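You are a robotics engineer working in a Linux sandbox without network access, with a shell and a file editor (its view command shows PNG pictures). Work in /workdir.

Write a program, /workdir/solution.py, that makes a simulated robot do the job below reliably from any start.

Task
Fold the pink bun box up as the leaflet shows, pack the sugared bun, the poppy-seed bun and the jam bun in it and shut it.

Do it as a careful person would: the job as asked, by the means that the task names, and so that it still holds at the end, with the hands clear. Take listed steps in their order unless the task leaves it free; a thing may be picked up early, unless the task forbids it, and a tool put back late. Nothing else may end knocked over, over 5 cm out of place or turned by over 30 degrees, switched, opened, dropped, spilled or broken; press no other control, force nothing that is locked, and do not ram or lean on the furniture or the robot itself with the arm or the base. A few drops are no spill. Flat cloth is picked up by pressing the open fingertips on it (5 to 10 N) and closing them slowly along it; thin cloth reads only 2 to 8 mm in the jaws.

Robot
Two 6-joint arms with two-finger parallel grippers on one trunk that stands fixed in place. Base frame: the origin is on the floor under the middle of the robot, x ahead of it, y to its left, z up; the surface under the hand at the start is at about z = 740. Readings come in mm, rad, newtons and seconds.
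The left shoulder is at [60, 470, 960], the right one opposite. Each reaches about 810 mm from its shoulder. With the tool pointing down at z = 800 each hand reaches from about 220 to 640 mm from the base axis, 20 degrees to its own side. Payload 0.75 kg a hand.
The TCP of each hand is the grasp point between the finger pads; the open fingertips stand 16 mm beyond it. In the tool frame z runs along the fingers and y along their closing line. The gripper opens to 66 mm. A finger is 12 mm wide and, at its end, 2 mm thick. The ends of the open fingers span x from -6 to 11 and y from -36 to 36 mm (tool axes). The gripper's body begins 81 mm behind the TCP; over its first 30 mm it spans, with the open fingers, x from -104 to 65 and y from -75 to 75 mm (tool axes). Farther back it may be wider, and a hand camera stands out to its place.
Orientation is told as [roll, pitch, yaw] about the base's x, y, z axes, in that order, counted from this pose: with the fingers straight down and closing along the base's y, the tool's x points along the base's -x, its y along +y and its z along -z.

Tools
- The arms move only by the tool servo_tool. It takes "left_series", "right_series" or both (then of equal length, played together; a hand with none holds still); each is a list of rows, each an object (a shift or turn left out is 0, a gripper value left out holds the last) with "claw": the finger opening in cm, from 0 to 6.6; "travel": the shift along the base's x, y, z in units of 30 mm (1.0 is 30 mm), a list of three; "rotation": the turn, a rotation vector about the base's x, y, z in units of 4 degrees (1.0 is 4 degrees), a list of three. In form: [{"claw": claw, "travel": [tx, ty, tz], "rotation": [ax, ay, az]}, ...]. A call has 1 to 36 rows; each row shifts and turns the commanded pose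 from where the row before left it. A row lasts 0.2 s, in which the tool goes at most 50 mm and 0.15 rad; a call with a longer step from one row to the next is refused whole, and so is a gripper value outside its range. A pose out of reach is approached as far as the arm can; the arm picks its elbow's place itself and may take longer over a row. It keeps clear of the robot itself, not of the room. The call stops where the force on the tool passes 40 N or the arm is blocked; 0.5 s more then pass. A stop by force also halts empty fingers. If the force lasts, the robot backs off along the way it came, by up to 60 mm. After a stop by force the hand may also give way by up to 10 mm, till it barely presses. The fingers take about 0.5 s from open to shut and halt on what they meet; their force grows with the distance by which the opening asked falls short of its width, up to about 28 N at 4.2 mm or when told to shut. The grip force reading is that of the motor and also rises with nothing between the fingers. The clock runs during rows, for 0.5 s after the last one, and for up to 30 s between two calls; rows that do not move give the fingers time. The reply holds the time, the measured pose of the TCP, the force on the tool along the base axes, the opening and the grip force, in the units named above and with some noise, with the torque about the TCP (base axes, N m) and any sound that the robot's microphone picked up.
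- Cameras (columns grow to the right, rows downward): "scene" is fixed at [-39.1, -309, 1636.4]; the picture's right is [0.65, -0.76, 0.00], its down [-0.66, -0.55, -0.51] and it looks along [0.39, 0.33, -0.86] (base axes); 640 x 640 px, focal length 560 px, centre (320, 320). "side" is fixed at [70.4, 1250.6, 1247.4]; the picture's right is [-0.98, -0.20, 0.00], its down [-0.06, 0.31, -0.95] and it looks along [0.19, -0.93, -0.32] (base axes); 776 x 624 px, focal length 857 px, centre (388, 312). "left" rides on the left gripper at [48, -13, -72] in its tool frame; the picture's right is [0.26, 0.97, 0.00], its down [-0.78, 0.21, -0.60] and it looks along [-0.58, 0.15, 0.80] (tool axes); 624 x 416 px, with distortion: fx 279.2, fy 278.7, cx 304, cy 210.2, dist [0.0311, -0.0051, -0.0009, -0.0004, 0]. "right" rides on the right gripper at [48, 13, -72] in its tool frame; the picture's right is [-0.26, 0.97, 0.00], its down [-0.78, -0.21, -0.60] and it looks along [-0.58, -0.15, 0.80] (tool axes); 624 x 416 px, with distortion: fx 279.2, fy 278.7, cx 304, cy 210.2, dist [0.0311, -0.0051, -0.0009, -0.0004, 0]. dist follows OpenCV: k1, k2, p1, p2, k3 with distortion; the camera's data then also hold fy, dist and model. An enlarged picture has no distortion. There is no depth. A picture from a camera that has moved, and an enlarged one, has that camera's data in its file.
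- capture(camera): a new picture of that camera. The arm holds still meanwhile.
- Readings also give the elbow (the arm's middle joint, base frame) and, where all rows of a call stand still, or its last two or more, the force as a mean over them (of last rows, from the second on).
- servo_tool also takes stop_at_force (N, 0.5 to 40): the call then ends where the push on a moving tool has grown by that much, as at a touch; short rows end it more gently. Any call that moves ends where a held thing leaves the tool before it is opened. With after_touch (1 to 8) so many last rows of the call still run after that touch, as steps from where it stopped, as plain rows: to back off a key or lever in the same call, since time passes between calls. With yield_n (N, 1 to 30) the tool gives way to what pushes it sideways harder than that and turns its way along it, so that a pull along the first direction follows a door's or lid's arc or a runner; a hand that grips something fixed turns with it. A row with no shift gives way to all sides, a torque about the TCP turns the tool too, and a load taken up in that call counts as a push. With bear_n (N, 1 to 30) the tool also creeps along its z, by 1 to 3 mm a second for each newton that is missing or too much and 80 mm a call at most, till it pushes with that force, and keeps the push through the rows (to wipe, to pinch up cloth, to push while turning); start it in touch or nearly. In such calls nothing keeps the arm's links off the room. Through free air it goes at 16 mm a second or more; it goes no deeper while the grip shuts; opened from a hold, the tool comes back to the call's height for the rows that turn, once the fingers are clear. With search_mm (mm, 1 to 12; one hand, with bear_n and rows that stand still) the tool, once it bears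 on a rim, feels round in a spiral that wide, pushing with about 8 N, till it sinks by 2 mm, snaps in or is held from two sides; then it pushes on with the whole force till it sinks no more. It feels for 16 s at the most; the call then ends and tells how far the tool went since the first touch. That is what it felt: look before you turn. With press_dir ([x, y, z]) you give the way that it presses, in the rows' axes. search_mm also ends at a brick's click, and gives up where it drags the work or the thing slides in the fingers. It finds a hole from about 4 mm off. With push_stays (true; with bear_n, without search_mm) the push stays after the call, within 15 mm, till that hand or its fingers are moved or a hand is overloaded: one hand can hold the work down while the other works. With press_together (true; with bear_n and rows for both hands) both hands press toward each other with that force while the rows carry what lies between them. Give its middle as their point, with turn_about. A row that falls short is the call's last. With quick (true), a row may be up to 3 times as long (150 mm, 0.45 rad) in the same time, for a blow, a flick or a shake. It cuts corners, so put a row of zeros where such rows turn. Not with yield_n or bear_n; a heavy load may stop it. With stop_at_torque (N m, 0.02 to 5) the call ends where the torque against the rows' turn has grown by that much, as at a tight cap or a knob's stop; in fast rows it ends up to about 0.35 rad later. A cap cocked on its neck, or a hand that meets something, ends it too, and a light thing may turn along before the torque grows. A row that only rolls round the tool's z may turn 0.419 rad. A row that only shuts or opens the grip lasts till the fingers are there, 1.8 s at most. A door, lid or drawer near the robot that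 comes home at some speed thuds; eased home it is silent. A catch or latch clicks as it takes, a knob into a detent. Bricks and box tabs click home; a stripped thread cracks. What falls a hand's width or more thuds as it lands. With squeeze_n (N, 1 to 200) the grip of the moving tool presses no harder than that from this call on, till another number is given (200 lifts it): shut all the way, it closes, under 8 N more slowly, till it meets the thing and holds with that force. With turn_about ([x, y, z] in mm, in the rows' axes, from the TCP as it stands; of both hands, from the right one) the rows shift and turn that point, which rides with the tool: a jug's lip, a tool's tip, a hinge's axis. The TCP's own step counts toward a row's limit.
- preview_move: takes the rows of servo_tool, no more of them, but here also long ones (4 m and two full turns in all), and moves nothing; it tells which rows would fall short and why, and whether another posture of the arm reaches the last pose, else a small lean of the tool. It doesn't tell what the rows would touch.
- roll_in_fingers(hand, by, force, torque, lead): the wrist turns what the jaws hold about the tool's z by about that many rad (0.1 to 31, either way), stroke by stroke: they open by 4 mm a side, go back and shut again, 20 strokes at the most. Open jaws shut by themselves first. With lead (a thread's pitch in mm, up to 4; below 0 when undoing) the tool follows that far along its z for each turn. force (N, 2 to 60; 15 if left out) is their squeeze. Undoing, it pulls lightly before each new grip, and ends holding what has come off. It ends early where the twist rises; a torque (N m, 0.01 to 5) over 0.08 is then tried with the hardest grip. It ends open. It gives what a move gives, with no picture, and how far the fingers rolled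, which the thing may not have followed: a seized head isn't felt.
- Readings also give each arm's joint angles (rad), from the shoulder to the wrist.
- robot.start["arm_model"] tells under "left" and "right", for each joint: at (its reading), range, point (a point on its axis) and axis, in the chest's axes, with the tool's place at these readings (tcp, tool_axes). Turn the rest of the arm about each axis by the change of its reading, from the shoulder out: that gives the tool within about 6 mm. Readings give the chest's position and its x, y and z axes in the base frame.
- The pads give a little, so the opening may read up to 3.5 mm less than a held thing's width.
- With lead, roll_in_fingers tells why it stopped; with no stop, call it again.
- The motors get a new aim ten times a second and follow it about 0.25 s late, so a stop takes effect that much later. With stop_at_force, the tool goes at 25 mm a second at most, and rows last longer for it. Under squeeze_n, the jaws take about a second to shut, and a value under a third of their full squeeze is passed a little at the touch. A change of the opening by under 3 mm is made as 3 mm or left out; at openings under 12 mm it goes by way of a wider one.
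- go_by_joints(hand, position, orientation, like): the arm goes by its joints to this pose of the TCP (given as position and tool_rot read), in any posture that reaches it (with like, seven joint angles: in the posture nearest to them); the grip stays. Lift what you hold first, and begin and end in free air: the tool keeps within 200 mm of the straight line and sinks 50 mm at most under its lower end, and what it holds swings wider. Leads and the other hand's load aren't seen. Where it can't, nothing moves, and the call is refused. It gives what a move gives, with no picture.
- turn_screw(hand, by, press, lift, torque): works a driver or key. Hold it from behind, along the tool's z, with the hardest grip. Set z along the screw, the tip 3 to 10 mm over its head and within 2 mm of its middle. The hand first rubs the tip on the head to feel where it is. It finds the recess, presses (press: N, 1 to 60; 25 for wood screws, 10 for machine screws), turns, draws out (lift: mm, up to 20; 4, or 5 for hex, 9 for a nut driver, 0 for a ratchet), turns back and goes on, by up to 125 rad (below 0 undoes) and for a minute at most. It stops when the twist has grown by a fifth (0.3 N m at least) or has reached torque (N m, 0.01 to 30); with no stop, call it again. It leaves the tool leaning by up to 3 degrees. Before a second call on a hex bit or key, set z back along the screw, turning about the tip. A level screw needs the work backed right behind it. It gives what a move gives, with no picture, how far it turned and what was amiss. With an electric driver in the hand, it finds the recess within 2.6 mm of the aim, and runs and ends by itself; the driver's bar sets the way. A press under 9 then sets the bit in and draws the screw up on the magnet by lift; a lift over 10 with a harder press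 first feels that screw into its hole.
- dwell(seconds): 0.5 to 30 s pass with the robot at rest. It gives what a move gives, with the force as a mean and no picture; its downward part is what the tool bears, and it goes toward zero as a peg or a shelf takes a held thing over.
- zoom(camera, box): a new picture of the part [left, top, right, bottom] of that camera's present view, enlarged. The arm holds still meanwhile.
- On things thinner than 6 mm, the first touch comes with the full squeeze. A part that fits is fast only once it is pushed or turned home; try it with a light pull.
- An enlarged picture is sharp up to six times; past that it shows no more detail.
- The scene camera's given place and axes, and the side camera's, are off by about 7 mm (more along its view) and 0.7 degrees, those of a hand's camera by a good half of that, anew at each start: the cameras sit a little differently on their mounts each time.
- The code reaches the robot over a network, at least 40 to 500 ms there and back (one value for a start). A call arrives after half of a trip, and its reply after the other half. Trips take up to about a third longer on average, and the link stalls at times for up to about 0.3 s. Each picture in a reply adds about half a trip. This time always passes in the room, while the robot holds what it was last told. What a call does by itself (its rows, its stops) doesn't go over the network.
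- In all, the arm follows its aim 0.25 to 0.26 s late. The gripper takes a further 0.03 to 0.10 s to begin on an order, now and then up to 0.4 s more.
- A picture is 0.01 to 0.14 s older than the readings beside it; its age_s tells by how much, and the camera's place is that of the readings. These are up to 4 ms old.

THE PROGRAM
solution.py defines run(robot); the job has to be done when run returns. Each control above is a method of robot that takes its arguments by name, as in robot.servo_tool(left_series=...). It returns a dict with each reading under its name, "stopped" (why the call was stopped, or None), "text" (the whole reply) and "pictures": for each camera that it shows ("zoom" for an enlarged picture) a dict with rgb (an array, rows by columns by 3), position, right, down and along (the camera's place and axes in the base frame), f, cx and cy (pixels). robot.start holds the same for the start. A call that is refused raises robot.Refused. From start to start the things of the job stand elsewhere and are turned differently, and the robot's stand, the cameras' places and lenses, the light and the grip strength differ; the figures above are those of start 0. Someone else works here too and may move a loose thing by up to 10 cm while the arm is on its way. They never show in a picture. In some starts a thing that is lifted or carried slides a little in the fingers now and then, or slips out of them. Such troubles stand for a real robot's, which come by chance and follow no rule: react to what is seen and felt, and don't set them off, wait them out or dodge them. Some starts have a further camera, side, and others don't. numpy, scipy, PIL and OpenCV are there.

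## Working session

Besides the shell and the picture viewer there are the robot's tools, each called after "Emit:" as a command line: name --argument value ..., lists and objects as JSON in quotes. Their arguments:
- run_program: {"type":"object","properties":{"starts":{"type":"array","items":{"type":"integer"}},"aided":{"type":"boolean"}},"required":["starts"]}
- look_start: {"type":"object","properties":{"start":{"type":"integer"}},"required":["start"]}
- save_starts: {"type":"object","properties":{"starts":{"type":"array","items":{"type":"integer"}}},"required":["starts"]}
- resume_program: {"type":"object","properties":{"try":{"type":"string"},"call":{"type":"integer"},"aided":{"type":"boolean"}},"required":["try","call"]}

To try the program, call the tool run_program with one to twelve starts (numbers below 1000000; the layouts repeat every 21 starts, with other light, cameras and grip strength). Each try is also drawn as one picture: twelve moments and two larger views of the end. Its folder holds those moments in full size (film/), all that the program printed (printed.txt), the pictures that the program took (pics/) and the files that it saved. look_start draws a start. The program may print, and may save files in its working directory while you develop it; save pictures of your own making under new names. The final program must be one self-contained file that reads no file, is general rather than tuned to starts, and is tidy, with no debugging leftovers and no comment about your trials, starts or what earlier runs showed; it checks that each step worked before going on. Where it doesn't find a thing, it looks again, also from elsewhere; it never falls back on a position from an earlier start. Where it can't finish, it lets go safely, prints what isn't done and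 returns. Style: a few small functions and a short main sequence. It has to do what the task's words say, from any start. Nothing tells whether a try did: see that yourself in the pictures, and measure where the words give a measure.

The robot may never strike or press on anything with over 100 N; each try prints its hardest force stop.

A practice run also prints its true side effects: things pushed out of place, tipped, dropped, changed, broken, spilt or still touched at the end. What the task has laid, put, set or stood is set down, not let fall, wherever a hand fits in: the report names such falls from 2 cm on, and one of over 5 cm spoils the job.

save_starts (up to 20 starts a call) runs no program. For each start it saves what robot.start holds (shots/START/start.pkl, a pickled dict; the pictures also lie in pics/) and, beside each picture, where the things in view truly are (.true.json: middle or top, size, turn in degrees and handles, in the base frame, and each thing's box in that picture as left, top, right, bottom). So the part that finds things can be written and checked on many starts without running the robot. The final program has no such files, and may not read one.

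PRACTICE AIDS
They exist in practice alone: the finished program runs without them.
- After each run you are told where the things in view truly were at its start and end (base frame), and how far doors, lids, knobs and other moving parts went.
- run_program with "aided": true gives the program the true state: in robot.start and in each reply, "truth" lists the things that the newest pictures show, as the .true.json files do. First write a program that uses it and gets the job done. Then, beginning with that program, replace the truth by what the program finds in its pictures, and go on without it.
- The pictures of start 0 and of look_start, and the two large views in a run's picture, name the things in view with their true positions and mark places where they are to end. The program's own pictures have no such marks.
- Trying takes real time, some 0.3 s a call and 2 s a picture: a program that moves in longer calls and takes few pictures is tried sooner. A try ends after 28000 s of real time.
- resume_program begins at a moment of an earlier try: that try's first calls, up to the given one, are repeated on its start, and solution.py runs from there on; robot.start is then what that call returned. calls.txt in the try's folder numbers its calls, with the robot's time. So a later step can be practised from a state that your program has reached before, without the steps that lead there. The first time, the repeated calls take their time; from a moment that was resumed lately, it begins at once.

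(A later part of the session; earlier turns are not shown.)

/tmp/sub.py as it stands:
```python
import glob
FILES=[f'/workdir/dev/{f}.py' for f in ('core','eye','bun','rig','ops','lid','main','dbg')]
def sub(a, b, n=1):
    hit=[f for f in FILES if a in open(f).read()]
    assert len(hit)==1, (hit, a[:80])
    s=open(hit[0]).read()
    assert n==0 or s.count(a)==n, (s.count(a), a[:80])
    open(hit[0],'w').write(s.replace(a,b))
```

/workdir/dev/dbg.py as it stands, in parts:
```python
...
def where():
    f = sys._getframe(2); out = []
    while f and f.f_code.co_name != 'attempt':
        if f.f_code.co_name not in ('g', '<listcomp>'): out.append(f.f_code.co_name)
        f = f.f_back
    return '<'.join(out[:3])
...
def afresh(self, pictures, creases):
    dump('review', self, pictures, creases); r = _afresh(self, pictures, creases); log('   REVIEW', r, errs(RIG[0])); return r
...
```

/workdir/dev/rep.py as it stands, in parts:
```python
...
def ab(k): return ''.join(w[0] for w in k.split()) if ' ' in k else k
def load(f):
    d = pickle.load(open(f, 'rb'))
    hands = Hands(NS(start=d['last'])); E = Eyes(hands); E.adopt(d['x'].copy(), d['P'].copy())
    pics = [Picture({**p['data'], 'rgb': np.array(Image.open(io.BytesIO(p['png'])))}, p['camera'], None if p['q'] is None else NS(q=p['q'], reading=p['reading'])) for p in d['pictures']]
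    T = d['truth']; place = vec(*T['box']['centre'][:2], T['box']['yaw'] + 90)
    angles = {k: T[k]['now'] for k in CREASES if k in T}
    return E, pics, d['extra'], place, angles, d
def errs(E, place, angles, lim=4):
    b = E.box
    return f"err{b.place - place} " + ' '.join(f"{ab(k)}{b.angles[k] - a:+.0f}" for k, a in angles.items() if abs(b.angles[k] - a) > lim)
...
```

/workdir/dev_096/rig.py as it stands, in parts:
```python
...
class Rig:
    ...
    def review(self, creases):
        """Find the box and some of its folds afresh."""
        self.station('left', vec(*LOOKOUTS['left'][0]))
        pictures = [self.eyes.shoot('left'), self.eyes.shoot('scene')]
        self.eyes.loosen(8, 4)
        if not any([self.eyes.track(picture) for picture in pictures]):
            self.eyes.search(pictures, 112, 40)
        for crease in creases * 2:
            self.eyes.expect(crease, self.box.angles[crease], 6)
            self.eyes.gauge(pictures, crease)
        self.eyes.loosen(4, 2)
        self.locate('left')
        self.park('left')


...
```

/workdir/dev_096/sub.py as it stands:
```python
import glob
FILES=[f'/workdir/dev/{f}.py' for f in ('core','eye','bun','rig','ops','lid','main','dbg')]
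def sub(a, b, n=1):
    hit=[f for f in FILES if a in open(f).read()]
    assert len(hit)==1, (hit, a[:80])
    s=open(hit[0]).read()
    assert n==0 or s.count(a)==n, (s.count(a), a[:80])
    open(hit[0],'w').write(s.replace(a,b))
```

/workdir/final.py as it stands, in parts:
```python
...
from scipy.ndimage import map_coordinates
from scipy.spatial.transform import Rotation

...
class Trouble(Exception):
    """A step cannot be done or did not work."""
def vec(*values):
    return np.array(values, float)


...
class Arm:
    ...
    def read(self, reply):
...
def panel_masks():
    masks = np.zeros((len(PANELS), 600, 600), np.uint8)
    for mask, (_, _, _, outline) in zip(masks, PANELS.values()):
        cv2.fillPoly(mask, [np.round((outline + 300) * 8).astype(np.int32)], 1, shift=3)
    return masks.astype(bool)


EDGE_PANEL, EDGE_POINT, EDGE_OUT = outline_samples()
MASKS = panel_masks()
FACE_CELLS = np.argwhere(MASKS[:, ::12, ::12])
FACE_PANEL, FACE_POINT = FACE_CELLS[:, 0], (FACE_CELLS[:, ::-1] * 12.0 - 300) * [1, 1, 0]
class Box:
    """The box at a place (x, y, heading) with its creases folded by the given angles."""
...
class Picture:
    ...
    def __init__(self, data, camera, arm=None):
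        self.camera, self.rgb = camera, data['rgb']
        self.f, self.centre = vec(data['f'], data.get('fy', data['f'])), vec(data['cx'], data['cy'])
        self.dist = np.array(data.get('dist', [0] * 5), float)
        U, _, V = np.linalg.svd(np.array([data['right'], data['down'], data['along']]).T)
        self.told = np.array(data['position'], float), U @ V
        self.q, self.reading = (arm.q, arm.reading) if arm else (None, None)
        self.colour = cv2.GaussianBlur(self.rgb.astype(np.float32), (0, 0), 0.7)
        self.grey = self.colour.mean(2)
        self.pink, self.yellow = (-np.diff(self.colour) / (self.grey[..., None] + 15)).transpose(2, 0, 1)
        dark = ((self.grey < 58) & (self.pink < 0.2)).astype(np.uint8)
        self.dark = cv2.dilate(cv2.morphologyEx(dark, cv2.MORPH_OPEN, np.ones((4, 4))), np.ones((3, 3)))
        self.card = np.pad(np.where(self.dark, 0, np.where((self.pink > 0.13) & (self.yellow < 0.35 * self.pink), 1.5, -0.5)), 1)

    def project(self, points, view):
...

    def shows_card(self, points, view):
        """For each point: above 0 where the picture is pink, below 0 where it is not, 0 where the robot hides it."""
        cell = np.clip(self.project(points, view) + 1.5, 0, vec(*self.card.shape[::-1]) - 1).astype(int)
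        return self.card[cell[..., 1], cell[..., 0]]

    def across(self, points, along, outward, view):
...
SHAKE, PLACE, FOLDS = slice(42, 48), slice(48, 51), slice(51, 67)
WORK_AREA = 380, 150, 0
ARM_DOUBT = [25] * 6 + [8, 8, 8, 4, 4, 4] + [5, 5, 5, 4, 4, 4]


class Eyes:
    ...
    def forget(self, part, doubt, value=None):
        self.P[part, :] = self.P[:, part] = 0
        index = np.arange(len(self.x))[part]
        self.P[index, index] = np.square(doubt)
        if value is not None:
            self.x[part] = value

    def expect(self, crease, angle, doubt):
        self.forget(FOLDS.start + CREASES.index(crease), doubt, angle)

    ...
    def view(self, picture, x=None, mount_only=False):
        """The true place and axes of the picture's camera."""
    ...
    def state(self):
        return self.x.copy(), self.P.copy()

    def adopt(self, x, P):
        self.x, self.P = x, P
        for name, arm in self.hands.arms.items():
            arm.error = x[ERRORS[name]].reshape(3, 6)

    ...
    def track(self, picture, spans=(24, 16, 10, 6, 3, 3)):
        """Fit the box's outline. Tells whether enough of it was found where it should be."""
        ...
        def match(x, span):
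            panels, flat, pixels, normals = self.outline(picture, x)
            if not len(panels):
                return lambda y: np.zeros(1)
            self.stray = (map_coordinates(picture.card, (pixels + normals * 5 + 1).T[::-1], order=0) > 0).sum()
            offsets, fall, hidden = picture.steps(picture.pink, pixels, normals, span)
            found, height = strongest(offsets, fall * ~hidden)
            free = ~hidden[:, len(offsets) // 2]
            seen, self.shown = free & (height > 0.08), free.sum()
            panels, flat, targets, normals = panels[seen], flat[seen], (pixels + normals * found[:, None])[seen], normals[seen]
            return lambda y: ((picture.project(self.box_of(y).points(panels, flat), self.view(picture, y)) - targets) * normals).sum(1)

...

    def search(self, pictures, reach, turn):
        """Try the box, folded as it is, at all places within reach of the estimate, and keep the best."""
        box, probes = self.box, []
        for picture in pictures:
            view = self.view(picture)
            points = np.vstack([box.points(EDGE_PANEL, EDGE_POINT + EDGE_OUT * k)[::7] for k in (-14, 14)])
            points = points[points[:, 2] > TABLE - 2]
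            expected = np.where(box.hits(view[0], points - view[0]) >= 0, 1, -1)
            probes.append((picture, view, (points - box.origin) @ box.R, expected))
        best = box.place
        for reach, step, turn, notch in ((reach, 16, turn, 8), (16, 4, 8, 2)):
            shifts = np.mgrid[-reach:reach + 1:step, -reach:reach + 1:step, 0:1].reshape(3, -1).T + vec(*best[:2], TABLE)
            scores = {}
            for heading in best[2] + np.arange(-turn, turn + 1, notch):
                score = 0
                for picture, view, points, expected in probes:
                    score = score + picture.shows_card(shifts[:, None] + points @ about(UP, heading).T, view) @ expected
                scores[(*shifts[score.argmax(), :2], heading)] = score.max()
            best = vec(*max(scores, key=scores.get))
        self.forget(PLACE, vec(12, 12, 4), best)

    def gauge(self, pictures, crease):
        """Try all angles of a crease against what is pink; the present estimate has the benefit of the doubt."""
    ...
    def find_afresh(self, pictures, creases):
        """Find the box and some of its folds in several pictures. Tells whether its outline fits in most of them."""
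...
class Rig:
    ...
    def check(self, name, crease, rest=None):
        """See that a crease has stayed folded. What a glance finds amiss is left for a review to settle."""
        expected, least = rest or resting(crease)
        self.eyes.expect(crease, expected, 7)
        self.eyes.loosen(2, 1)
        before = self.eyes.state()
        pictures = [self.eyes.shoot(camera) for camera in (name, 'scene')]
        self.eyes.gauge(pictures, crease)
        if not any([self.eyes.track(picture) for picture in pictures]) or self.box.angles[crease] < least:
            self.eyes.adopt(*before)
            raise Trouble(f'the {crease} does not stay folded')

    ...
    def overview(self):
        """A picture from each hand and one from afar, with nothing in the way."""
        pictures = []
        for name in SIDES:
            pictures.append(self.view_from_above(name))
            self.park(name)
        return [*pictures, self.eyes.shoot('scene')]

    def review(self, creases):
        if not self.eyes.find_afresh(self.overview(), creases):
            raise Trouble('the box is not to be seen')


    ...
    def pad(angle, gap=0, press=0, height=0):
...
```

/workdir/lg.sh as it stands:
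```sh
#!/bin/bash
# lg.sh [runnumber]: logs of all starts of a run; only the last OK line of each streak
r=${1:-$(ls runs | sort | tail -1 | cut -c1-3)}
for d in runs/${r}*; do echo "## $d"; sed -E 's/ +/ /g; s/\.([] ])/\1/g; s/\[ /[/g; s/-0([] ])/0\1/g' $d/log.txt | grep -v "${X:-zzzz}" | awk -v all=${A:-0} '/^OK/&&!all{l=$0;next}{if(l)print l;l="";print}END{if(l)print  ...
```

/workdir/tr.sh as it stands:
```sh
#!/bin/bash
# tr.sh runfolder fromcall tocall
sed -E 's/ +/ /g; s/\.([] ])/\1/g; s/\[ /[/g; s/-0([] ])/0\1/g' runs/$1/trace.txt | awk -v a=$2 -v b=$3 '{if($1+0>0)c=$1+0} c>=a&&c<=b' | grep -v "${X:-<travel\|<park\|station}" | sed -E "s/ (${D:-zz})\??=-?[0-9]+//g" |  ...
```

```bash
cd /workdir; X='look<\|TEXT.*click\| bun \(sug\|pop\|jam\)\|held thing left' W=175 ./lg.sh 098
```

```text
## runs/098_start171
OK 6 c=481 t=892 [376 214 741] -1 t0 front?=89 lbe?=92 lfe?=-12 rbe?=93 rfe?=90 ro?=37 rt?=9 ri?=92 | err[-4 3 0] 
 TROUBLE 549 check<lock_wall<close_side the right outer does not stay folded | [379 208 741] 1 t0 front=89 back=85 lbe=87 lfe?=-12 rbe=89 rfe=90 ro=90 rt=90 ri=89
 REVIEW True err[-2 -1 0] 
OK 14 c=1154 t=2149 [347 67 741] -5 t0 front?=89 back?=91 lid?=91 tuck?=88 lw?=95 lbe?=90 lfe?=90 lo?=90 lt?=85 li?=94 rw?=103 rbe?=90 rfe?=90 ro?=90 rt?=88 ri?=91 | err[-1 -1
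## runs/098_start172
OK 6 c=562 t=974 [373 192 741] -4 t0 front?=89 lbe?=92 lfe?=-12 rbe?=94 rfe?=89 ro?=41 rt?=6 ri?=92 | err[-8 4 0] 
 TROUBLE 646 lock_wall<close_side the right wall does not click home | [355 189 741] 8 t0 front=88 back=59 lbe=88 lfe?=-12 rbe=87 rfe=89 ro=86 rt=35 ri=82
 REVIEW False err[63 20 -57] 
 TROUBLE 673 review the box is not to be seen | [355 189 741] 8 t0 front?=88 back?=59 lbe?=88 lfe?=-12 rbe?=87 rfe?=89 ro?=86 rt?=35 ri?=82
 REVIEW False err[63 36 -59] 
 TROUBLE 690 review the box is not to be seen | [355 189 741] 8 t0 front?=88 back?=59 lbe?=88 lfe?=-12 rbe?=87 rfe?=89 ro?=86 rt?=35 ri?=82
 REVIEW False err[63 36 -59] 
 TROUBLE 707 review the box is not to be seen | [355 189 741] 8 t0 front?=88 back?=59 lbe?=88 lfe?=-12 rbe?=87 rfe?=89 ro?=86 rt?=35 ri?=82
 REVIEW False err[63 44 -63] 
 TROUBLE 722 review the box is not to be seen | [355 189 741] 8 t0 front?=88 back?=59 lbe?=88 lfe?=-12 rbe?=87 rfe?=89 ro?=86 rt?=35 ri?=82
FAILED 7 lock the right wall
## runs/098_start173
OK 6 c=512 t=1013 [372 194 741] -3 t0 front?=89 lbe?=94 lfe?=-13 rbe?=95 rfe?=89 ro?=41 rt?=9 ri?=92 | err[1 4 0] 
 TROUBLE 577 check<lock_wall<close_side the right outer does not stay folded | [377 192 741] -5 t0 front=89 back=85 lbe=90 lfe?=-13 rbe=90 rfe=90 ro=90 rt=92 ri=88
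 REVIEW True err[2 3 1] 
OK 14 c=1059 t=2121 [345 65 741] -4 t0 front?=89 back?=91 lid?=91 tuck?=88 lw?=98 lbe?=90 lfe?=90 lo?=90 lt?=90 li?=90 rw?=103 rbe?=90 rfe?=90 ro?=90 rt?=90 ri?=89 | err[5 2 1
## runs/098_start174
OK 14 c=1116 t=1988 [360 56 741] -7 t0 front?=89 back?=91 lid?=91 tuck?=88 lw?=97 lbe?=90 lfe?=90 lo?=90 lt?=85 li?=94 rw?=101 rbe?=90 rfe?=90 ro?=90 rt?=88 ri?=91 | err[-5 0 
## runs/098_start175
OK 0 c=44 t=61 [310 30 741] -17 t0 | err[-5 -2 -1] [353 176 0] [338 66 0]
 REVIEW True err[-5 -1 -1] 
 TROUBLE 100 pull_clear<lift_edges the blank does not come out from under the platter | [317 43 741] -19 t0 
 REVIEW True err[-5 -2 -1] 
 MOVED 140 sugared bun [403 -177 762] [406 -175 762]
 MOVED 140 poppy-seed bun [484 -202 762] [487 -200 762]
 MOVED 140 bun platter [484 -201 745] [487 -200 745]
 REVIEW True err[-5 -1 0] 
OK 14 c=1204 t=2139 [351 70 741] -2 t0 front?=89 back?=91 lid?=91 tuck?=89 lw?=97 lbe?=90 lfe?=90 lo?=90 lt?=89 li?=90 rw?=103 rbe?=90 rfe?=90 ro?=90 rt?=89 ri?=91 | err[-5 0 
## runs/098_start176
OK 6 c=587 t=1037 [361 202 741] 0 t0 front?=89 lbe?=91 lfe?=-12 rbe?=96 rfe?=89 ro?=40 rt?=8 ri?=92 | err[5 -1 0] 
 TROUBLE 655 check<lock_wall<close_side the right outer does not stay folded | [364 196 741] 0 t0 front=89 back=85 lbe=88 lfe?=-12 rbe=89 rfe=90 ro=90 rt=94 ri=85
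 REVIEW True err[5 -3 0] 
OK 13 c=1053 t=1882 [334 68 741] -1 t0 front?=91 back?=89 lbe?=90 lfe?=90 lo?=90 lt?=86 li?=93 rbe?=90 rfe?=90 ro?=90 rt?=94 ri?=86 | err[6 -3 0] 
 TROUBLE 1143 check<press_lid<shut_lid the lid does not stay folded | [338 69 741] -4 t0 front=89 back?=91 lid=91 tuck=88 lw?=95 lbe?=90 lfe?=90 lo?=90 lt=86 li?=93 rw=103 rbe
 REVIEW True err[5 -1 -1] 
OK 14 c=1168 t=2096 [338 69 741] -4 t0 front?=89 back?=91 lid?=91 tuck?=88 lw?=95 lbe?=90 lfe?=90 lo?=90 lt?=86 li?=93 rw?=103 rbe?=90 rfe?=90 ro?=90 rt?=93 ri?=86 | err[5 -1 
## runs/098_start177
OK 13 c=998 t=1917 [354 51 741] 1 t0 front?=91 back?=89 lbe?=90 lfe?=90 lo?=90 lt?=91 li?=88 rbe?=90 rfe?=90 ro?=90 rt?=89 ri?=91 | err[-4 0 0] 
 TROUBLE 1042 REFUSED it found no way there; nothing moved | [353 52 743] 1 t2 front=90 back=89 lid=-4 lbe?=90 lfe?=90 lo?=90 lt=91 li?=88 rw=172 rbe=90 rfe?=90 ro=90 rt=89 ri
 REVIEW True err[-5 0 0] 
 TROUBLE 1115 REFUSED it found no way there; nothing moved | [351 49 744] 1 t3 front=90 back=89 lid=-3 lbe?=90 lfe?=90 lo?=90 lt=90 li?=89 rw=172 rbe=90 rfe?=90 ro=90 rt=89 ri
 REVIEW True err[-5 1 1] 
OK 14 c=1251 t=2394 [358 51 741] -3 t0 front?=89 back?=91 lid?=91 tuck?=88 lw?=97 lbe?=90 lfe?=90 lo?=90 lt?=89 li?=90 rw?=103 rbe?=90 rfe?=90 ro?=90 rt?=88 ri?=91 | err[-6 0 
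## runs/098_start178
OK 14 c=1073 t=1970 [357 52 741] -12 t0 front?=89 back?=91 lid?=91 tuck?=88 lw?=98 lbe?=90 lfe?=90 lo?=90 lt?=86 li?=93 rw?=103 rbe?=90 rfe?=90 ro?=90 rt?=90 ri?=89 | err[1 1 
## runs/098_start179
OK 13 c=1077 t=1946 [338 69 741] 0 t0 front?=90 back?=90 lbe?=90 lfe?=90 lo?=90 lt?=90 li?=91 rbe?=90 rfe?=90 ro?=90 rt?=90 ri?=90 | err[1 -3 0] 
 TROUBLE 1176 check<press_lid<shut_lid the lid does not stay folded | [344 66 741] -6 t0 front=89 back=91 lid=91 tuck=88 lw?=95 lbe?=90 lfe?=90 lo?=90 lt=89 li?=91 rw=103 rbe=
 REVIEW True err[0 -5 0] 
OK 14 c=1201 t=2177 [344 66 741] -6 t0 front?=89 back?=91 lid?=91 tuck?=88 lw?=95 lbe?=90 lfe?=90 lo?=90 lt?=89 li?=91 rw?=103 rbe?=90 rfe?=90 ro?=90 rt?=89 ri?=90 | err[0 -5 
## runs/098_start180
OK 0 c=44 t=65 [281 60 741] 34 t0 | err[-3 0 0] [353 176 0] [345 50 0]
 TEXT 115.6 left hand out of reach, approached as far as the arm can: row 3 (row 3: the arm would meet the robot's body; short by 14.0 mm and 0.0 rad)
 TROUBLE 73 move<settle<drag an arm cannot go where it has to | [281 60 741] 34 t0 
 REVIEW True err[-2 0 0] 
 TEXT 188.3 left hand out of reach, approached as far as the arm can: row 3 (row 3: the arm would meet the robot's body; short by 14.0 mm and 0.0 rad)
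 TROUBLE 113 move<settle<drag an arm cannot go where it has to | [281 60 741] 34 t0 
 REVIEW True err[-2 0 0] 
 TEXT 257.1 left hand out of reach, approached as far as the arm can: row 3 (row 3: the arm would meet the robot's body; short by 17.0 mm and 0.0 rad)
 TROUBLE 150 move<settle<drag an arm cannot go where it has to | [281 60 741] 34 t0 
 REVIEW True err[-2 0 0] 
 TEXT 332.3 left hand out of reach, approached as far as the arm can: row 3 (row 3: the arm would meet the robot's body; short by 15.0 mm and 0.0 rad)
 TROUBLE 192 move<settle<drag an arm cannot go where it has to | [281 60 741] 34 t0 
 REVIEW True err[-2 0 0] 
 TEXT 399.9 left hand out of reach, approached as far as the arm can: row 3 (row 3: the arm would meet the robot's body; short by 16.0 mm and 0.0 rad)
 TROUBLE 227 move<settle<drag an arm cannot go where it has to | [281 60 741] 34 t0 
FAILED 1 lift the edges of the flaps
## runs/098_start181
OK 14 c=1030 t=1920 [357 51 741] -4 t0 front?=89 back?=91 lid?=91 tuck?=88 lw?=98 lbe?=90 lfe?=90 lo?=90 lt?=93 li?=86 rw?=103 rbe?=90 rfe?=90 ro?=90 rt?=92 ri?=87 | err[-1 2 
## runs/098_start182
OK 13 c=927 t=1653 [347 49 741] 0 t0 front?=90 back?=89 lbe?=90 lfe?=90 lo?=90 lt?=89 li?=90 rbe?=90 rfe?=90 ro?=90 rt?=92 ri?=88 | err[3 1 0] 
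 search<locate<approach<roll_wing [354 42 -4] err[7 -9 -4] 
 TROUBLE 973 locate<approach<roll_wing the box is not to be seen | [347 51 742] 0 t2 front?=90 back=89 lid=-4 lbe?=90 lfe?=90 lo?=90 lt=89 li?=90 rw=172 rbe=90 rfe=90 ro=90 rt
 REVIEW True err[3 1 0] 
 search<locate<approach<roll_wing [350 39 -3] err[6 -10 -3] 
 TROUBLE 1054 locate<approach<roll_wing the box is not to be seen | [344 49 742] 0 t2 front?=90 back=89 lid=-4 lbe?=90 lfe?=90 lo?=90 lt=88 li?=92 rw=172 rbe=90 rfe=90 ro=90 r
 REVIEW True err[2 1 0] 
 search<locate<approach<roll_wing [345 39 0] err[2 -11 1] 
 TROUBLE 1131 locate<approach<roll_wing the box is not to be seen | [343 50 742] -1 t1 front?=90 back=90 lid=-4 lbe?=90 lfe?=90 lo?=90 lt=88 li?=92 rw=172 rbe=90 rfe=90 ro=90 
 REVIEW True err[2 0 0] 
 search<locate<approach<roll_wing [345 39 0] err[2 -13 1] 
 TROUBLE 1211 locate<approach<roll_wing the box is not to be seen | [343 52 743] -1 t2 front?=90 back=89 lid=-4 lbe?=90 lfe?=90 lo?=90 lt=88 li?=92 rw=172 rbe=90 rfe=90 ro=90 
 REVIEW True err[2 0 1] 
 search<locate<approach<roll_wing [349 42 0] err[6 -8 1] 
 TROUBLE 1287 locate<approach<roll_wing the box is not to be seen | [343 50 743] -1 t3 front?=90 back=90 lid=-3 lbe?=90 lfe?=90 lo?=90 lt=87 li?=93 rw=172 rbe=90 rfe=90 ro=90 
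FAILED 14 shut the lid
```

```bash
cd /workdir; D='lbe|lfe|front' ./tr.sh 098_start172 585 648 | cut -c1-215 | grep -v 'rise<' | sed 's/<lock_wall<close_side//; s/<close_side//'; ./tr.sh 098_start180 58 74 | cut -c1-200
```

```text
 585 settle<raise_back l tip[62 103 38] off[-1 0 -3] F[2 -1 0] w29.8 | [373 192 741] -4 t0 rbe=94 rfe?=89 ro?=40 rt?=6 ri?=92
 586 settle<raise_back l tip[63 103 40] off[0 0 -1] F[6 -1 -2] w29.8 | [373 192 741] -4 t0 rbe=94 rfe?=89 ro?=40 rt?=6 ri?=92
 587 settle<raise_back l tip[63 102 43] off[0 -1 2] F[3 -1 0] w29.8 | [373 192 741] -4 t0 rbe=94 rfe?=89 ro?=40 rt?=6 ri?=92
 588 settle<raise_back l tip[62 103 41] off[0 0 0] F[1 0 0] w29.8 | [373 192 741] -4 t0 rbe=94 rfe?=89 ro?=40 rt?=6 ri?=92
 589 grip<clamp<raise_back l tip[62 103 41] off[0 0 0] F[5 -2 0] w1.0 | [374 192 741] -3 t0 rbe=94 rfe?=89 ro?=40 rt?=6 ri?=92
 590 raise_back l tip[14 104 9] off[0 0 -1] F[0 0 2] w1.0 | [378 191 741] -2 t0 back=85 rbe=94 rfe=89 ro?=40 rt?=6 ri?=92
 591 grip<clamp<raise_back l tip[14 103 10] off[0 0 -1] F[1 0 2] w1.0 | [378 191 741] -2 t0 back=85 rbe=94 rfe=89 ro?=40 rt?=6 ri?=92
 592 look<look<raise_back scene True 225 / 229 s1 err[-8 5 0] 
 593 raise_back l tip[10 103 6] off[-1 0 -1] F[0 1 3] w1.0 | [377 191 741] -1 t0 back=88 rbe=94 rfe=89 ro?=40 rt?=6 ri?=92
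 594 look<look<raise_back scene True 221 / 225 s1 err[-7 5 0] 
 602 look<locate<approach<raise_wall right True 80 / 94 s1 err[-7 2 0] 
 603 settle<raise_wall<lock_wall r tip[18 -142 46] off[0 0 1] F[1 0 -1] w65.5 | [377 191 741] -1 t0 back?=88 rbe=94 rfe=89 ro=41 rt=6 ri=94
 604 settle<raise_wall<lock_wall r tip[18 -142 44] off[0 0 0] F[3 3 -1] w65.5 | [377 191 741] -1 t0 back?=88 rbe=94 rfe=89 ro=41 rt=6 ri=96
 605 raise_wall r tip[-7 -102 62] off[4 -1 1] F[1 -1 -1] w65.5 | [377 191 741] -2 t0 back?=88 rbe=94 rfe=90 ro=90 rt=6 ri=93
 606 raise_wall r tip[-6 -105 48] off[2 -2 -2] F[2 2 20] w66.0 | [376 191 741] -2 t0 back?=88 rbe=89 rfe=89 ro=87 rt=76 ri=60
 607 raise_wall r tip[-6 -103 50] off[1 -3 -3] F[1 0 6] w66.0 | [377 191 741] -1 t0 back?=88 rbe=89 rfe=89 ro=85 rt=54 ri=73
 608 let_go l tip[10 105 6] off[-1 0 -1] F[0 0 -1] w1.0 | [377 191 741] -2 t0 back?=88 rbe=89 rfe=89 ro=85 rt=54 ri=73
 609 grip<let_go l tip[12 104 7] off[0 -1 0] F[1 0 0] w34.0 | [376 192 742] -1 t0 back?=88 rbe=89 rfe=89 ro=84 rt=54 ri=73
 610 let_go l tip[-29 106 88] off[0 0 -1] F[2 0 -2] w34.0 | [376 192 742] -1 t0 back?=88 rbe=89 rfe=89 ro=84 rt=54 ri=73
 614 lock_wall l tip[19 -84 20] off[2 0 0] F[0 2 -1] w0.0 | [375 191 750] -1 t5 back=84 rbe=89 rfe=89 ro=89 rt=54 ri=108
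 615 press_home r tip[-6 -103 50] off[1 -2 -3] F[1 0 3] w66.0 | [368 188 741] 2 t0 back=79 rbe=89 rfe=89 ro=89 rt=51 ri=108
 616 press_home l tip[19 -97 11] off[2 4 -1] F[1 6 0] w0.0 | [369 186 741] 2 t0 back=80 rbe=90 rfe=90 ro=90 rt=56 ri=119
 617 press_home r tip[-6 -106 49] off[2 -4 -3] F[0 -4 10] w66.0 l tip[16 -102 12] off[-1 0 0] F[1 4 -1] w0.0 | [372 184 741] 0 t0 back=80 rbe=90 rfe=90 ro=90 rt=59 ri=118
 619 press_home r tip[-6 -107 48] off[1 -4 -3] F[0 -3 15] w66.0 l tip[14 -107 13] off[-3 -5 1] F[0 4 -1] w0.0 | [375 182 741] -1 t0 back=81 rbe=90 rfe=90 ro=90 rt=64 ri=115
 621 press_home r tip[-7 -109 47] off[1 -5 -4] F[0 0 19] w66.0 l tip[11 -105 13] off[-6 -7 1] F[0 1 -2] w0.0 | [376 181 742] -3 t1 back=82 rbe=90 rfe=90 ro=90 rt=71 ri=106
 623 press_home r tip[-7 -106 46] off[2 -3 -4] F[0 -2 24] w66.0 l tip[13 -97 16] off[-4 -5 2] F[0 0 0] w0.0 | [376 181 741] -3 t0 back=82 rbe=91 rfe=90 ro=90 rt=74 ri=103
 625 press_home r tip[-7 -107 45] off[1 -3 -5] F[1 1 25] w66.0 l tip[13 -94 12] off[-4 -2 -2] F[-1 2 -1] w0.0 | [376 181 741] -3 t0 back=82 rbe=90 rfe=90 ro=90 rt=75 ri=102
 627 press_home r tip[-7 -107 45] off[1 -4 -5] F[5 6 27] w66.0 l tip[16 -95 14] off[-1 -3 0] F[1 -1 -1] w0.0 | [376 181 741] -3 t0 back=82 rbe=90 rfe=90 ro=90 rt=75 ri=101
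 629 press_home l tip[15 -86 20] off[-2 -2 0] F[1 0 -2] w0.0 r tip[-8 -105 47] off[-1 -4 -6] F[3 3 4] w66.0 | [363 187 745] 4 t2 back=81 rbe=89 rfe=89 ro=89 rt=69 ri=92
 630 press_home r tip[-9 -103 48] off[-1 -2 -5] F[1 1 2] w66.0 | [359 185 741] 6 t0 back=80 rbe=92 rfe=90 ro=90 rt=55 ri=106
 631 press_home l tip[15 -100 12] off[-2 1 0] F[0 5 -1] w0.0 | [360 185 741] 6 t0 back=80 rbe=90 rfe=90 ro=90 rt=60 ri=118
 632 press_home r tip[-7 -105 48] off[0 -3 -4] F[0 -4 9] w66.0 l tip[12 -104 13] off[-5 -2 1] F[0 3 0] w0.0 | [364 183 741] 4 t0 back=81 rbe=90 rfe=90 ro=90 rt=62 ri=117
 634 press_home r tip[-7 -107 47] off[0 -5 -4] F[0 -5 18] w66.0 l tip[12 -107 14] off[-5 -5 2] F[-1 4 0] w0.0 | [366 182 741] 3 t0 back=82 rbe=90 rfe=90 ro=90 rt=67 ri=112
 636 press_home r tip[-7 -109 45] off[1 -5 -5] F[-1 -2 19] w66.0 l tip[8 -105 12] off[-9 -7 0] F[-2 1 -2] w0.0 | [366 181 743] 2 t1 back=82 rbe=90 rfe=90 ro=90 rt=74 ri=105
 638 press_home r tip[-7 -106 45] off[1 -3 -5] F[2 -1 23] w66.0 l tip[15 -95 15] off[-2 -4 1] F[2 -1 -2] w0.0 | [367 182 741] 2 t0 back=82 rbe=91 rfe=91 ro=90 rt=73 ri=105
 640 press_home r tip[-7 -107 45] off[1 -3 -5] F[0 -2 25] w66.0 l tip[14 -95 15] off[-3 -3 1] F[1 -2 -2] w0.0 | [367 182 741] 2 t0 back=82 rbe=90 rfe=90 ro=90 rt=74 ri=104
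 642 press_home r tip[-8 -107 44] off[0 -3 -6] F[1 0 31] w66.0 l tip[15 -95 15] off[-2 -3 1] F[1 -1 -2] w0.0 | [367 182 741] 2 t0 back=82 rbe=91 rfe=90 ro=90 rt=74 ri=104
 644 press_home l tip[14 -86 20] off[-3 -2 0] F[-2 0 0] w0.0 r tip[-9 -103 46] off[-2 -2 -7] F[0 1 5] w66.0 | [357 185 742] 7 t1 back=81 rbe=89 rfe=89 ro=89 rt=69 ri=92
 645 lock_wall l tip[-10 -1 99] off[-2 -2 -1] F[-1 -1 -2] w34.0 | [357 185 741] 8 t0 back=80 lid=-2 rbe=89 rfe=89 ro=89 rt=65 ri=86
 646 lock_wall r tip[-12 -155 95] off[-2 -1 2] F[-1 0 0] w65.5 | [355 189 741] 8 t0 back=59 rbe=87 rfe=89 ro=86 rt=35 ri=82
 TROUBLE 646 lock_wall the right wall does not click home | [355 189 741] 8 t0 back=59 rbe=87 rfe=89 ro=86 rt=35 ri=82
 64 look<locate<approach<drag left True 99 / 108 s8 err[-2 0 0] 
 72 look<locate<approach<drag right True 164 / 214 s54 err[-2 0 0] 
 TEXT 115.6 left hand out of reach, approached as far as the arm can: row 3 (row 3: the arm would meet the robot's body; short by 14.0 mm and 0.0 rad)
 TROUBLE 73 move<settle<drag an arm cannot go where it has to | [281 60 741] 34 t0 
```

```bash
cd /workdir; cat dev/lockstat.py; for r in 096 097 098; do python3 dev/lockstat.py $r; done | cut -c1-200
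```

```text
import glob,re,sys
def num(l,k):
    m=re.search(rf' {k}\??=(-?\d+)',l); return m.group(1) if m else '0'
for d in sorted(sum((glob.glob(f'/workdir/runs/{r}*') for r in sys.argv[1:]),[])):
    L=[re.sub(r' +',' ',l).replace('. ',' ').replace('.]',']').replace('[ ','[') for l in open(d+'/trace.txt').read().split('\n')]
    for i,l in enumerate(L):
        if re.match(r' \d+ raise_wall<',l) and re.match(r' \d+ raise_wall<',L[i+1]) and re.match(r' \d+ raise_wall<',L[i+2]):
            s=l.split()[2]; box=lambda x:re.search(r'\| \[(.*?)\] (\S+) (\S+)',x).groups(); st=lambda x:f"{num(x,s+'t')}/{num(x,s+'i')}"
            e=next((x for x in L[i+3:i+25] if re.match(r' \d+ lock_wall<',x)),None)
            if not e: print(d[-11:],s,'bend',st(L[i+1]),st(L[i+2]),'no entry'); continue
            j=L.index(e,i); n=0; end='?'
            for x in L[j+1:j+60]:
                if 'click, click' in x or 'heard: click' in x: end='click';break
                if 'TROUBLE' in x: end='TROUBLE';break
                n+='press_home' in x
            b0=[float(v) for v in box(L[i+2])[0].split()]+[float(box(L[i+2])[1])]; f=L[j+1]; b1=[float(v) for v in box(f)[0].split()]+[float(box(f)[1])]
            print(d[-11:],s,'fr',num(l,'front'),'bk',num(l,'back'),'bend',st(L[i+1]),st(L[i+2]),'entry',st(e),box(e)[2],re.search(r'off\[.*?\]',e).group(0),'afresh',st(f),'slid',[round(a-b) for a,b in zip(b1,b0)],end,n)
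96_start154 r fr 90 bk 89 bend 77/97 72/83 entry 61/100 t0 off[2 1 0] afresh 56/106 slid [-1, 0, 0, 1] click 5
96_start154 l fr 91 bk 86 bend 76/97 76/92 entry 76/90 t0 off[-0 -1 -1] afresh 69/95 slid [-3, -2, 0, -1] click 2
96_start156 r fr 88 bk 90 bend 63/82 65/62 entry 56/104 t3 off[-1 1 -1] afresh 53/107 slid [-7, -3, 0, 3] click 6
96_start156 l fr 90 bk 86 bend 77/98 65/78 entry 63/98 t1 off[1 -1 -0] afresh 62/100 slid [-5, 1, 0, -2] click 3
96_start162 r fr 89 bk 88 bend 74/103 72/92 entry 64/97 t0 off[3 1 -0] afresh 54/107 slid [-3, 0, 0, 1] click 5
96_start162 r fr 91 bk 90 bend 96/84 96/84 entry 96/84 t0 off[1 2 -1] afresh 96/84 slid [0, 1, 0, 0] TROUBLE 18
96_start162 r fr 89 bk 90 bend 96/84 96/84 entry 96/84 t0 off[-0 -0 -0] afresh 96/84 slid [0, 2, 0, 1] TROUBLE 18
96_start162 r fr 88 bk 90 bend 96/84 96/84 entry 96/84 t0 off[2 1 0] afresh 96/84 slid [0, -1, 0, 0] TROUBLE 18
96_start162 r fr 88 bk 90 bend 96/84 96/84 entry 96/84 t0 off[1 1 -0] afresh 96/84 slid [0, 2, 0, 0] TROUBLE 18
96_start163 r fr 89 bk 90 bend 73/103 72/92 entry 61/101 t0 off[3 0 1] afresh 55/108 slid [-2, 1, 0, 1] click 5
96_start163 l fr 91 bk 86 bend 76/97 74/92 entry 73/92 t0 off[-0 -1 -1] afresh 68/98 slid [-6, -4, 0, -2] click 2
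97_start170 r fr 89 bk 88 bend 74/101 74/92 entry 67/95 t0 off[1 0 0] afresh 56/108 slid [-3, 1, 0, 1] click 5
97_start170 l fr 91 bk 86 bend 75/99 67/92 entry 66/96 t0 off[1 -0 -0] afresh 59/104 slid [-2, -2, 0, -1] click 3
98_start171 r fr 89 bk 89 bend 73/49 65/65 entry 56/106 t3 off[-1 -0 0] afresh 53/109 slid [-5, -1, 0, 2] click 6
98_start171 l fr 91 bk 86 bend 75/100 73/86 entry 71/90 t0 off[1 -1 -1] afresh 66/96 slid [-1, 0, 0, 0] click 2
98_start172 r fr 89 bk 88 bend 76/60 54/73 entry 54/108 t5 off[2 0 -0] afresh 51/108 slid [-9, -3, 0, 3] TROUBLE 18
98_start173 r fr 89 bk 88 bend 82/90 76/79 entry 66/95 t0 off[2 2 0] afresh 58/104 slid [-3, 0, 0, 1] click 5
98_start173 l fr 91 bk 86 bend 76/98 68/92 entry 67/93 t0 off[1 -2 -2] afresh 60/103 slid [-3, -3, 0, 0] click 3
98_start174 r fr 88 bk 90 bend 93/73 81/73 entry 77/85 t0 off[0 -0 0] afresh 65/100 slid [-3, 1, 0, 1] click 5
98_start174 l fr 91 bk 86 bend 84/58 65/63 entry 63/99 t4 off[3 -1 1] afresh 57/104 slid [-8, 3, 0, -3] click 3
98_start175 r fr 88 bk 89 bend 73/103 72/84 entry 58/102 t0 off[1 2 -1] afresh 54/108 slid [-3, 0, 0, 1] click 6
98_start175 l fr 91 bk 86 bend 75/100 73/92 entry 70/92 t0 off[3 -0 0] afresh 58/104 slid [-1, -1, 0, -1] click 3
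98_start176 r fr 89 bk 89 bend 83/46 72/61 entry 67/96 t2 off[2 1 -0] afresh 60/102 slid [-5, -2, 0, 2] click 5
98_start176 l fr 91 bk 86 bend 76/97 65/92 entry 63/100 t0 off[-2 1 2] afresh 59/106 slid [-2, -2, 0, 0] click 2
98_start177 r fr 88 bk 90 bend 89/56 76/60 entry 71/91 t2 off[0 1 -1] afresh 61/101 slid [-6, -1, 0, 3] click 5
98_start177 l fr 91 bk 86 bend 76/98 68/92 entry 65/95 t0 off[1 -2 -1] afresh 59/102 slid [-2, -1, 0, 0] click 3
98_start178 r fr 87 bk 89 bend 73/103 72/92 entry 63/96 t0 off[1 3 -1] afresh 53/106 slid [-1, 0, 0, 0] click 5
98_start178 l fr 91 bk 86 bend 81/91 68/73 entry 67/94 t1 off[1 -0 -0] afresh 63/99 slid [-7, 0, 0, -2] click 3
98_start179 r fr 90 bk 89 bend 97/68 83/66 entry 76/86 t0 off[-2 -1 -0] afresh 64/99 slid [-8, 0, 0, 3] click 5
98_start179 l fr 91 bk 86 bend 75/100 71/87 entry 68/92 t0 off[-0 -2 -2] afresh 61/101 slid [-3, -1, 0, -1] click 3
98_start181 r fr 88 bk 90 bend 75/100 74/92 entry 69/93 t0 off[-1 2 -2] afresh 56/107 slid [-2, 1, 0, 1] click 5
98_start181 l fr 91 bk 86 bend 75/100 71/92 entry 68/95 t0 off[2 -1 -1] afresh 63/101 slid [-2, -1, 0, -1] click 3
98_start182 r fr 88 bk 89 bend 75/99 74/90 entry 67/94 t0 off[1 1 0] afresh 55/107 slid [-2, 0, 0, 2] click 5
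98_start182 l fr 91 bk 86 bend 75/99 71/86 entry 68/93 t0 off[0 -2 -1] afresh 59/102 slid [-3, 1, 0, -1] click 3
```

```bash
cd /workdir; cp final.py dev_096/final_098.py; python3 - <<'E'
exec(open('/workdir/dev/sub.py').read())
s=open('/workdir/dev/eye.py').read()
i=s.index("    def search(self, pictures, reach, turn):")
s=s[:i]+'''    def search(self, pictures, reach, turn, creases=()):
        """Shift and turn the box, and fold the creases any way, till it best covers what is pink in the pictures."""
        box, views = self.box, [self.view(picture) for picture in pictures]
        start = np.r_[box.place, [np.clip(box.angles[crease], -8, 125) for crease in creases]]
        bounds = [(at - far, at + far) for at, far in zip(box.place, (reach, reach, turn))] + [(-10, 127)] * len(creases)

        def cost(values):
            tried = Box(values[:3], {**box.angles, **dict(zip(creases, values[3:]))})
            points = tried.points(EDGE_PANEL, EDGE_POINT)
            covered = sum(picture.pink_area(points, view, box.origin) for picture, view in zip(pictures, views))
            return np.abs(values - start).sum() * BENEFIT_OF_DOUBT - covered

        best = differential_evolution(cost, bounds, x0=start, popsize=10, maxiter=40, tol=0, atol=30, seed=0, polish=False).x
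        self.forget(PLACE, vec(6, 6, 3), best[:3])
        for crease, angle in zip(creases, best[3:]):
            self.expect(crease, angle, 6)
'''
open('/workdir/dev/eye.py','w').write(s)
sub("from scipy.spatial","from scipy.optimize import differential_evolution\nfrom scipy.spatial")
sub("""        self.card = np.pad(np.where(self.dark, 0, np.where((self.pink > 0.13) & (self.yellow < 0.35 * self.pink), 1.5, -0.5)), 1)
""","""        self.card = np.where(self.dark, 0, np.where((self.pink > 0.13) & (self.yellow < 0.35 * self.pink), 1.0, -1.0))
        self.coarse = cv2.resize(self.card, None, fx=0.5, fy=0.5, interpolation=cv2.INTER_AREA)
""")
sub('''    def shows_card(self, points, view):
        """For each point: above 0 where the picture is pink, below 0 where it is not, 0 where the robot hides it."""
        cell = np.clip(self.project(points, view) + 1.5, 0, vec(*self.card.shape[::-1]) - 1).astype(int)
        return self.card[cell[..., 1], cell[..., 0]]
''','''    def pink_area(self, edge_points, view, near):
        """The area within the panels' outlines that is pink, less that which is not, as if it lay near a point."""
        mask = np.zeros(self.coarse.shape, np.uint8)
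        for outline in np.split((self.project(edge_points, view) * 4 - 2).astype(np.int32), EDGE_STARTS):
            cv2.fillPoly(mask, [outline], 1, shift=3)
        return cv2.mean(self.coarse, mask)[0] * cv2.countNonZero(mask) * (2 * np.linalg.norm(near - view[0]) / self.f[0]) ** 2
''')
sub("MASKS = panel_masks()\n","EDGE_STARTS = np.flatnonzero(np.diff(EDGE_PANEL)) + 1\nMASKS = panel_masks()\n")
sub("(pixels + normals * 5 + 1).T[::-1]","(pixels + normals * 5).T[::-1]")
sub("WORK_AREA = 380, 150, 0\n","WORK_AREA = 380, 150, 0\nBENEFIT_OF_DOUBT = 8\n")
sub("        self.eyes.gauge(pictures, crease)\n        if not any","        self.eyes.search(pictures, 8, 4, [crease])\n        if not any")
sub('''        if not self.eyes.find_afresh(self.overview(), creases):
            raise Trouble('the box is not to be seen')
''','''        """Find the box and some of its folds afresh."""
        pictures, before = self.overview(), self.eyes.state()
        self.eyes.search(pictures, 112, 40, creases)
        if sum([self.eyes.track(picture) for picture in pictures]) < 2:
            self.eyes.adopt(*before)
            raise Trouble('the box is not to be seen')
''')
E
./mk.sh ''
cat > dev/r2.py <<'E'
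exec(open('/workdir/dev/rep.py').read())
import time
for f in sorted(glob.glob('runs/098*/d*_review.pkl')):
    E, pics, creases, place, angles, d = load(f)
    if f[14:17] == '180' and 'd02' not in f: continue
    if f[14:17] in ('172', '182') and f != sorted(glob.glob(f[:18] + '*_review.pkl'))[0]: continue
    t = time.time(); E.search(pics, 112, 40, creases); e1 = errs(E, place, angles); t = time.time() - t; out = []
    for p in pics: ok = E.track(p); out.append(f'{p.camera[0]}{int(ok)} {E.good}/{E.shown}')
    print(f[14:21], f'{t:.0f}s', e1, '|', *out, '|', errs(E, place, angles), flush=True)
E
python3 dev/r2.py
```

```text
171/d15 3s err[-1. -2.  0.]  | l1 255/269 r1 77/78 s1 299/304 | err[-1. -1. -0.] 
172/d14 3s err[-7.  2.  0.] rbe+9 | l1 272/287 r1 71/71 s1 298/302 | err[-8.  2.  0.] rbe+8
173/d15 3s err[2. 2. 0.]  | l1 261/263 r1 88/89 s1 305/307 | err[2. 2. 0.] 
175/d02 1s err[-4. -2. -1.]  | l1 133/133 r1 224/247 s1 380/399 | err[-5. -1. -1.] 
175/d03 3s err[-5. -2. -1.] front-7 | l1 182/203 r1 175/198 s1 379/398 | err[-5. -2. -1.] 
175/d04 1s err[-4. -1. -1.]  | l1 211/211 r1 221/221 s1 415/415 | err[-5. -1. -0.] 
176/d15 3s err[ 5. -3.  0.] rt-7 ri+4 | l1 243/261 r1 73/75 s1 185/191 | err[ 5. -3.  0.] rt-7 ri+4
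176/d29 3s err[ 4. -1. -1.] rw-11 | l1 118/120 r1 112/115 s1 148/153 | err[ 5. -2. -1.] rw-11
177/d26 3s err[-5.  1.  1.]  | l1 191/204 r1 141/142 s1 251/257 | err[-5.  0.  0.] 
177/d27 3s err[-5.  1.  1.]  | l1 179/186 r1 146/148 s1 253/257 | err[-5.  1.  1.] 
179/d28 3s err[-0. -5. -0.] tuck+5 rw-12 | l1 120/121 r1 129/129 s1 149/151 | err[ 0. -5. -0.] tuck+5 rw-12
180/d02 3s err[-3.  1.  0.] front+6 | l1 188/188 r1 160/162 s1 333/411 | err[-3.  0.  0.] 
182/d26 3s err[3. 2. 0.]  | l1 182/188 r1 140/144 s1 254/258 | err[3. 1. 0.] 
```

```bash
cd /workdir; cat > dev/r3.py <<'E'
exec(open('/workdir/dev/rep.py').read())
cv2.setNumThreads(1)
n=0
for f in sorted(glob.glob('runs/09[78]*/d*_check.pkl')):
    E, pics, crease, place, angles, d = load(f); n+=1
    a0 = E.box.angles[crease]; E.search(pics, 8, 4, [crease]); a1 = E.box.angles[crease]; out = []; oks=[]
    for p in pics: ok = E.track(p); oks.append(ok); out.append(f'{p.camera[0]}{int(ok)} {E.good}/{E.shown} {E.box.angles[crease]:.0f}')
    if abs(E.box.angles[crease]-angles[crease])>6 or not any(oks): print(f[14:21], crease, f"true {angles[crease]:.0f}{'' if crease in d['fresh'] else '?'} prior {a0:.0f} search {a1:.0f}", *out, errs(E, place, angles), flush=True)
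print(n)
E
cat > dev/r4.py <<'E'
exec(open('/workdir/dev/rep.py').read())
cv2.setNumThreads(1)
rng=np.random.default_rng(1); n=0
for f in sorted(glob.glob('runs/098*/d*_step.pkl'))[::2]:
    E, pics, creases, place, angles, d = load(f); n+=1; creases=creases or []
    p0=E.box.place.copy(); E.x[PLACE]+=rng.uniform(-1,1,3)*(90,90,25); pri=[]
    for c in creases:
        if 'top' not in c and 'wing' not in c and 'tuck' not in c: E.expect(c, np.clip(angles.get(c,0)+rng.choice([-60,-30,30,60]),0,100), 5)
    E.search(pics, 112, 40, creases); out = []; oks=[]
    for p in pics: ok = E.track(p); oks.append(ok); out.append(f'{p.camera[0]}{int(ok)} {E.good}/{E.shown}')
    if sum(oks)<3 or (abs(E.box.place-p0)>4).any() or any(abs(E.box.angles[c]-angles.get(c,0))>12 for c in creases): print(f[14:21], [ab(c) for c in creases], *out, errs(E, place, angles, 9), flush=True)
print(n)
E
export OMP_NUM_THREADS=1; python3 dev/r3.py > /tmp/r3.txt & python3 dev/r4.py > /tmp/r4.txt; wait; cat /tmp/r3.txt /tmp/r4.txt
```

```text
Still running in the background as job /tmp/bash_jobs.1000/773f4c67cbe5 (pid 15419).bash: 15424 Killed                     python3 dev/r4.py > /tmp/r4.txt
```

```bash
cd /workdir; free -m | head -2; ps aux | grep 'r3.py' | head -2 | cut -c1-120; cat /tmp/r3.txt /tmp/r4.txt; cat /sys/fs/cgroup/memory.max 2>/dev/null; dmesg 2>/dev/null | tail -3
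```

```text
               total        used        free      shared  buff/cache   available
Mem:            3984         491        3470          13         249        3493
agent    15448  0.0  0.0    664   300 ?        D    04:33   0:00 grep r3.py
170/d19 left outer true 78? prior 30 search 39 l1 74/81 39 s1 232/234 39 err[0. 4. 0.] lo-39
172/d03 front true 89 prior 88 search 123 l0 42/76 123 s1 214/244 122 err[-9.  1.  0.] front+34
172/d05 left back ear true 92 prior 90 search 126 l1 153/154 127 s1 216/239 127 err[-8.  1.  0.] lbe+34
175/d29 left wing true 97 prior 96 search 96 l1 82/101 91 s1 142/151 91 err[-1. -2.  0.] lw-6
176/d20 left outer true 77? prior 30 search 38 l1 75/89 39 s1 124/128 39 err[ 5. -3.  0.] lfe+5 lo-38
177/d28 left wing true 97 prior 96 search 85 l1 85/111 86 s1 142/158 87 err[-2. -3.  1.] lw-10
178/d19 left outer true 79? prior 30 search 39 l1 88/97 40 s1 155/165 40 err[1. 1. 0.] lo-39
178/d26 left wing true 99 prior 96 search 96 l1 65/93 93 s1 139/142 92 err[5. 0. 1.] lw-6
179/d19 left outer true 76? prior 30 search 38 l1 74/85 38 s1 137/138 38 err[-0. -5. -0.] lo-38
181/d19 left outer true 79? prior 30 search 41 l1 77/87 40 s1 179/195 40 err[-2.  2. -0.] lo-38
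182/d19 left outer true 76? prior 30 search 38 l1 101/106 38 s1 239/253 38 err[ 2. -0.  0.] lo-38
147
171/d18 ['lfe'] l1 214/234 r1 136/143 s1 303/310 err[-1. -0.  0.] lfe-26
171/d23 ['lo', 'li', 'lt'] l1 134/145 r1 134/150 s1 249/255 err[-2.  1. -0.] li-59
171/d29 ['lid', 'tuck', 'lw', 'rw'] l1 127/131 r1 100/119 s1 175/176 err[-1. -1. -0.] tuck+9 rw-14
172/d10 ['rfe'] l1 251/268 r1 199/204 s1 363/369 err[-7.  2.  0.] rfe-61
173/d29 ['lid', 'tuck', 'lw', 'rw'] l1 116/120 r1 67/78 s1 147/149 err[4. 2. 1.] lid-10 rw-13
174/d20 ['lo', 'li'] l1 211/213 r1 171/178 s1 294/295 err[-5. -0. -0.] 
175/d20 ['lfe'] l1 224/227 r1 142/147 s1 188/222 err[-5. -0.  0.] lfe+12
175/d25 ['lo', 'li', 'lt'] l1 155/157 r1 152/153 s1 119/136 err[-4.  0.  0.] li-61
175/d31 ['lid', 'tuck', 'lw', 'rw'] l1 119/123 r1 117/120 s1 156/160 err[-5.  0. -0.] lid+17 rw-11
176/d10 ['rfe'] l1 270/270 r1 170/174 s1 391/393 err[ 4. -3.  0.] rfe-60
177/d17 ['lfe'] l1 222/242 r1 151/152 s1 281/288 err[-5.  1.  1.] lfe-59
177/d30 ['lid', 'tuck', 'lw', 'rw'] l1 133/133 r1 119/120 s1 170/174 err[-5.  0.  1.] rw-13
178/d10 ['rfe'] l1 251/259 r1 186/188 s1 402/406 err[0. 0. 1.] rfe-31
178/d20 ['lo', 'li'] l1 218/222 r1 137/165 s1 267/273 err[ 1.  1. -0.] 
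```

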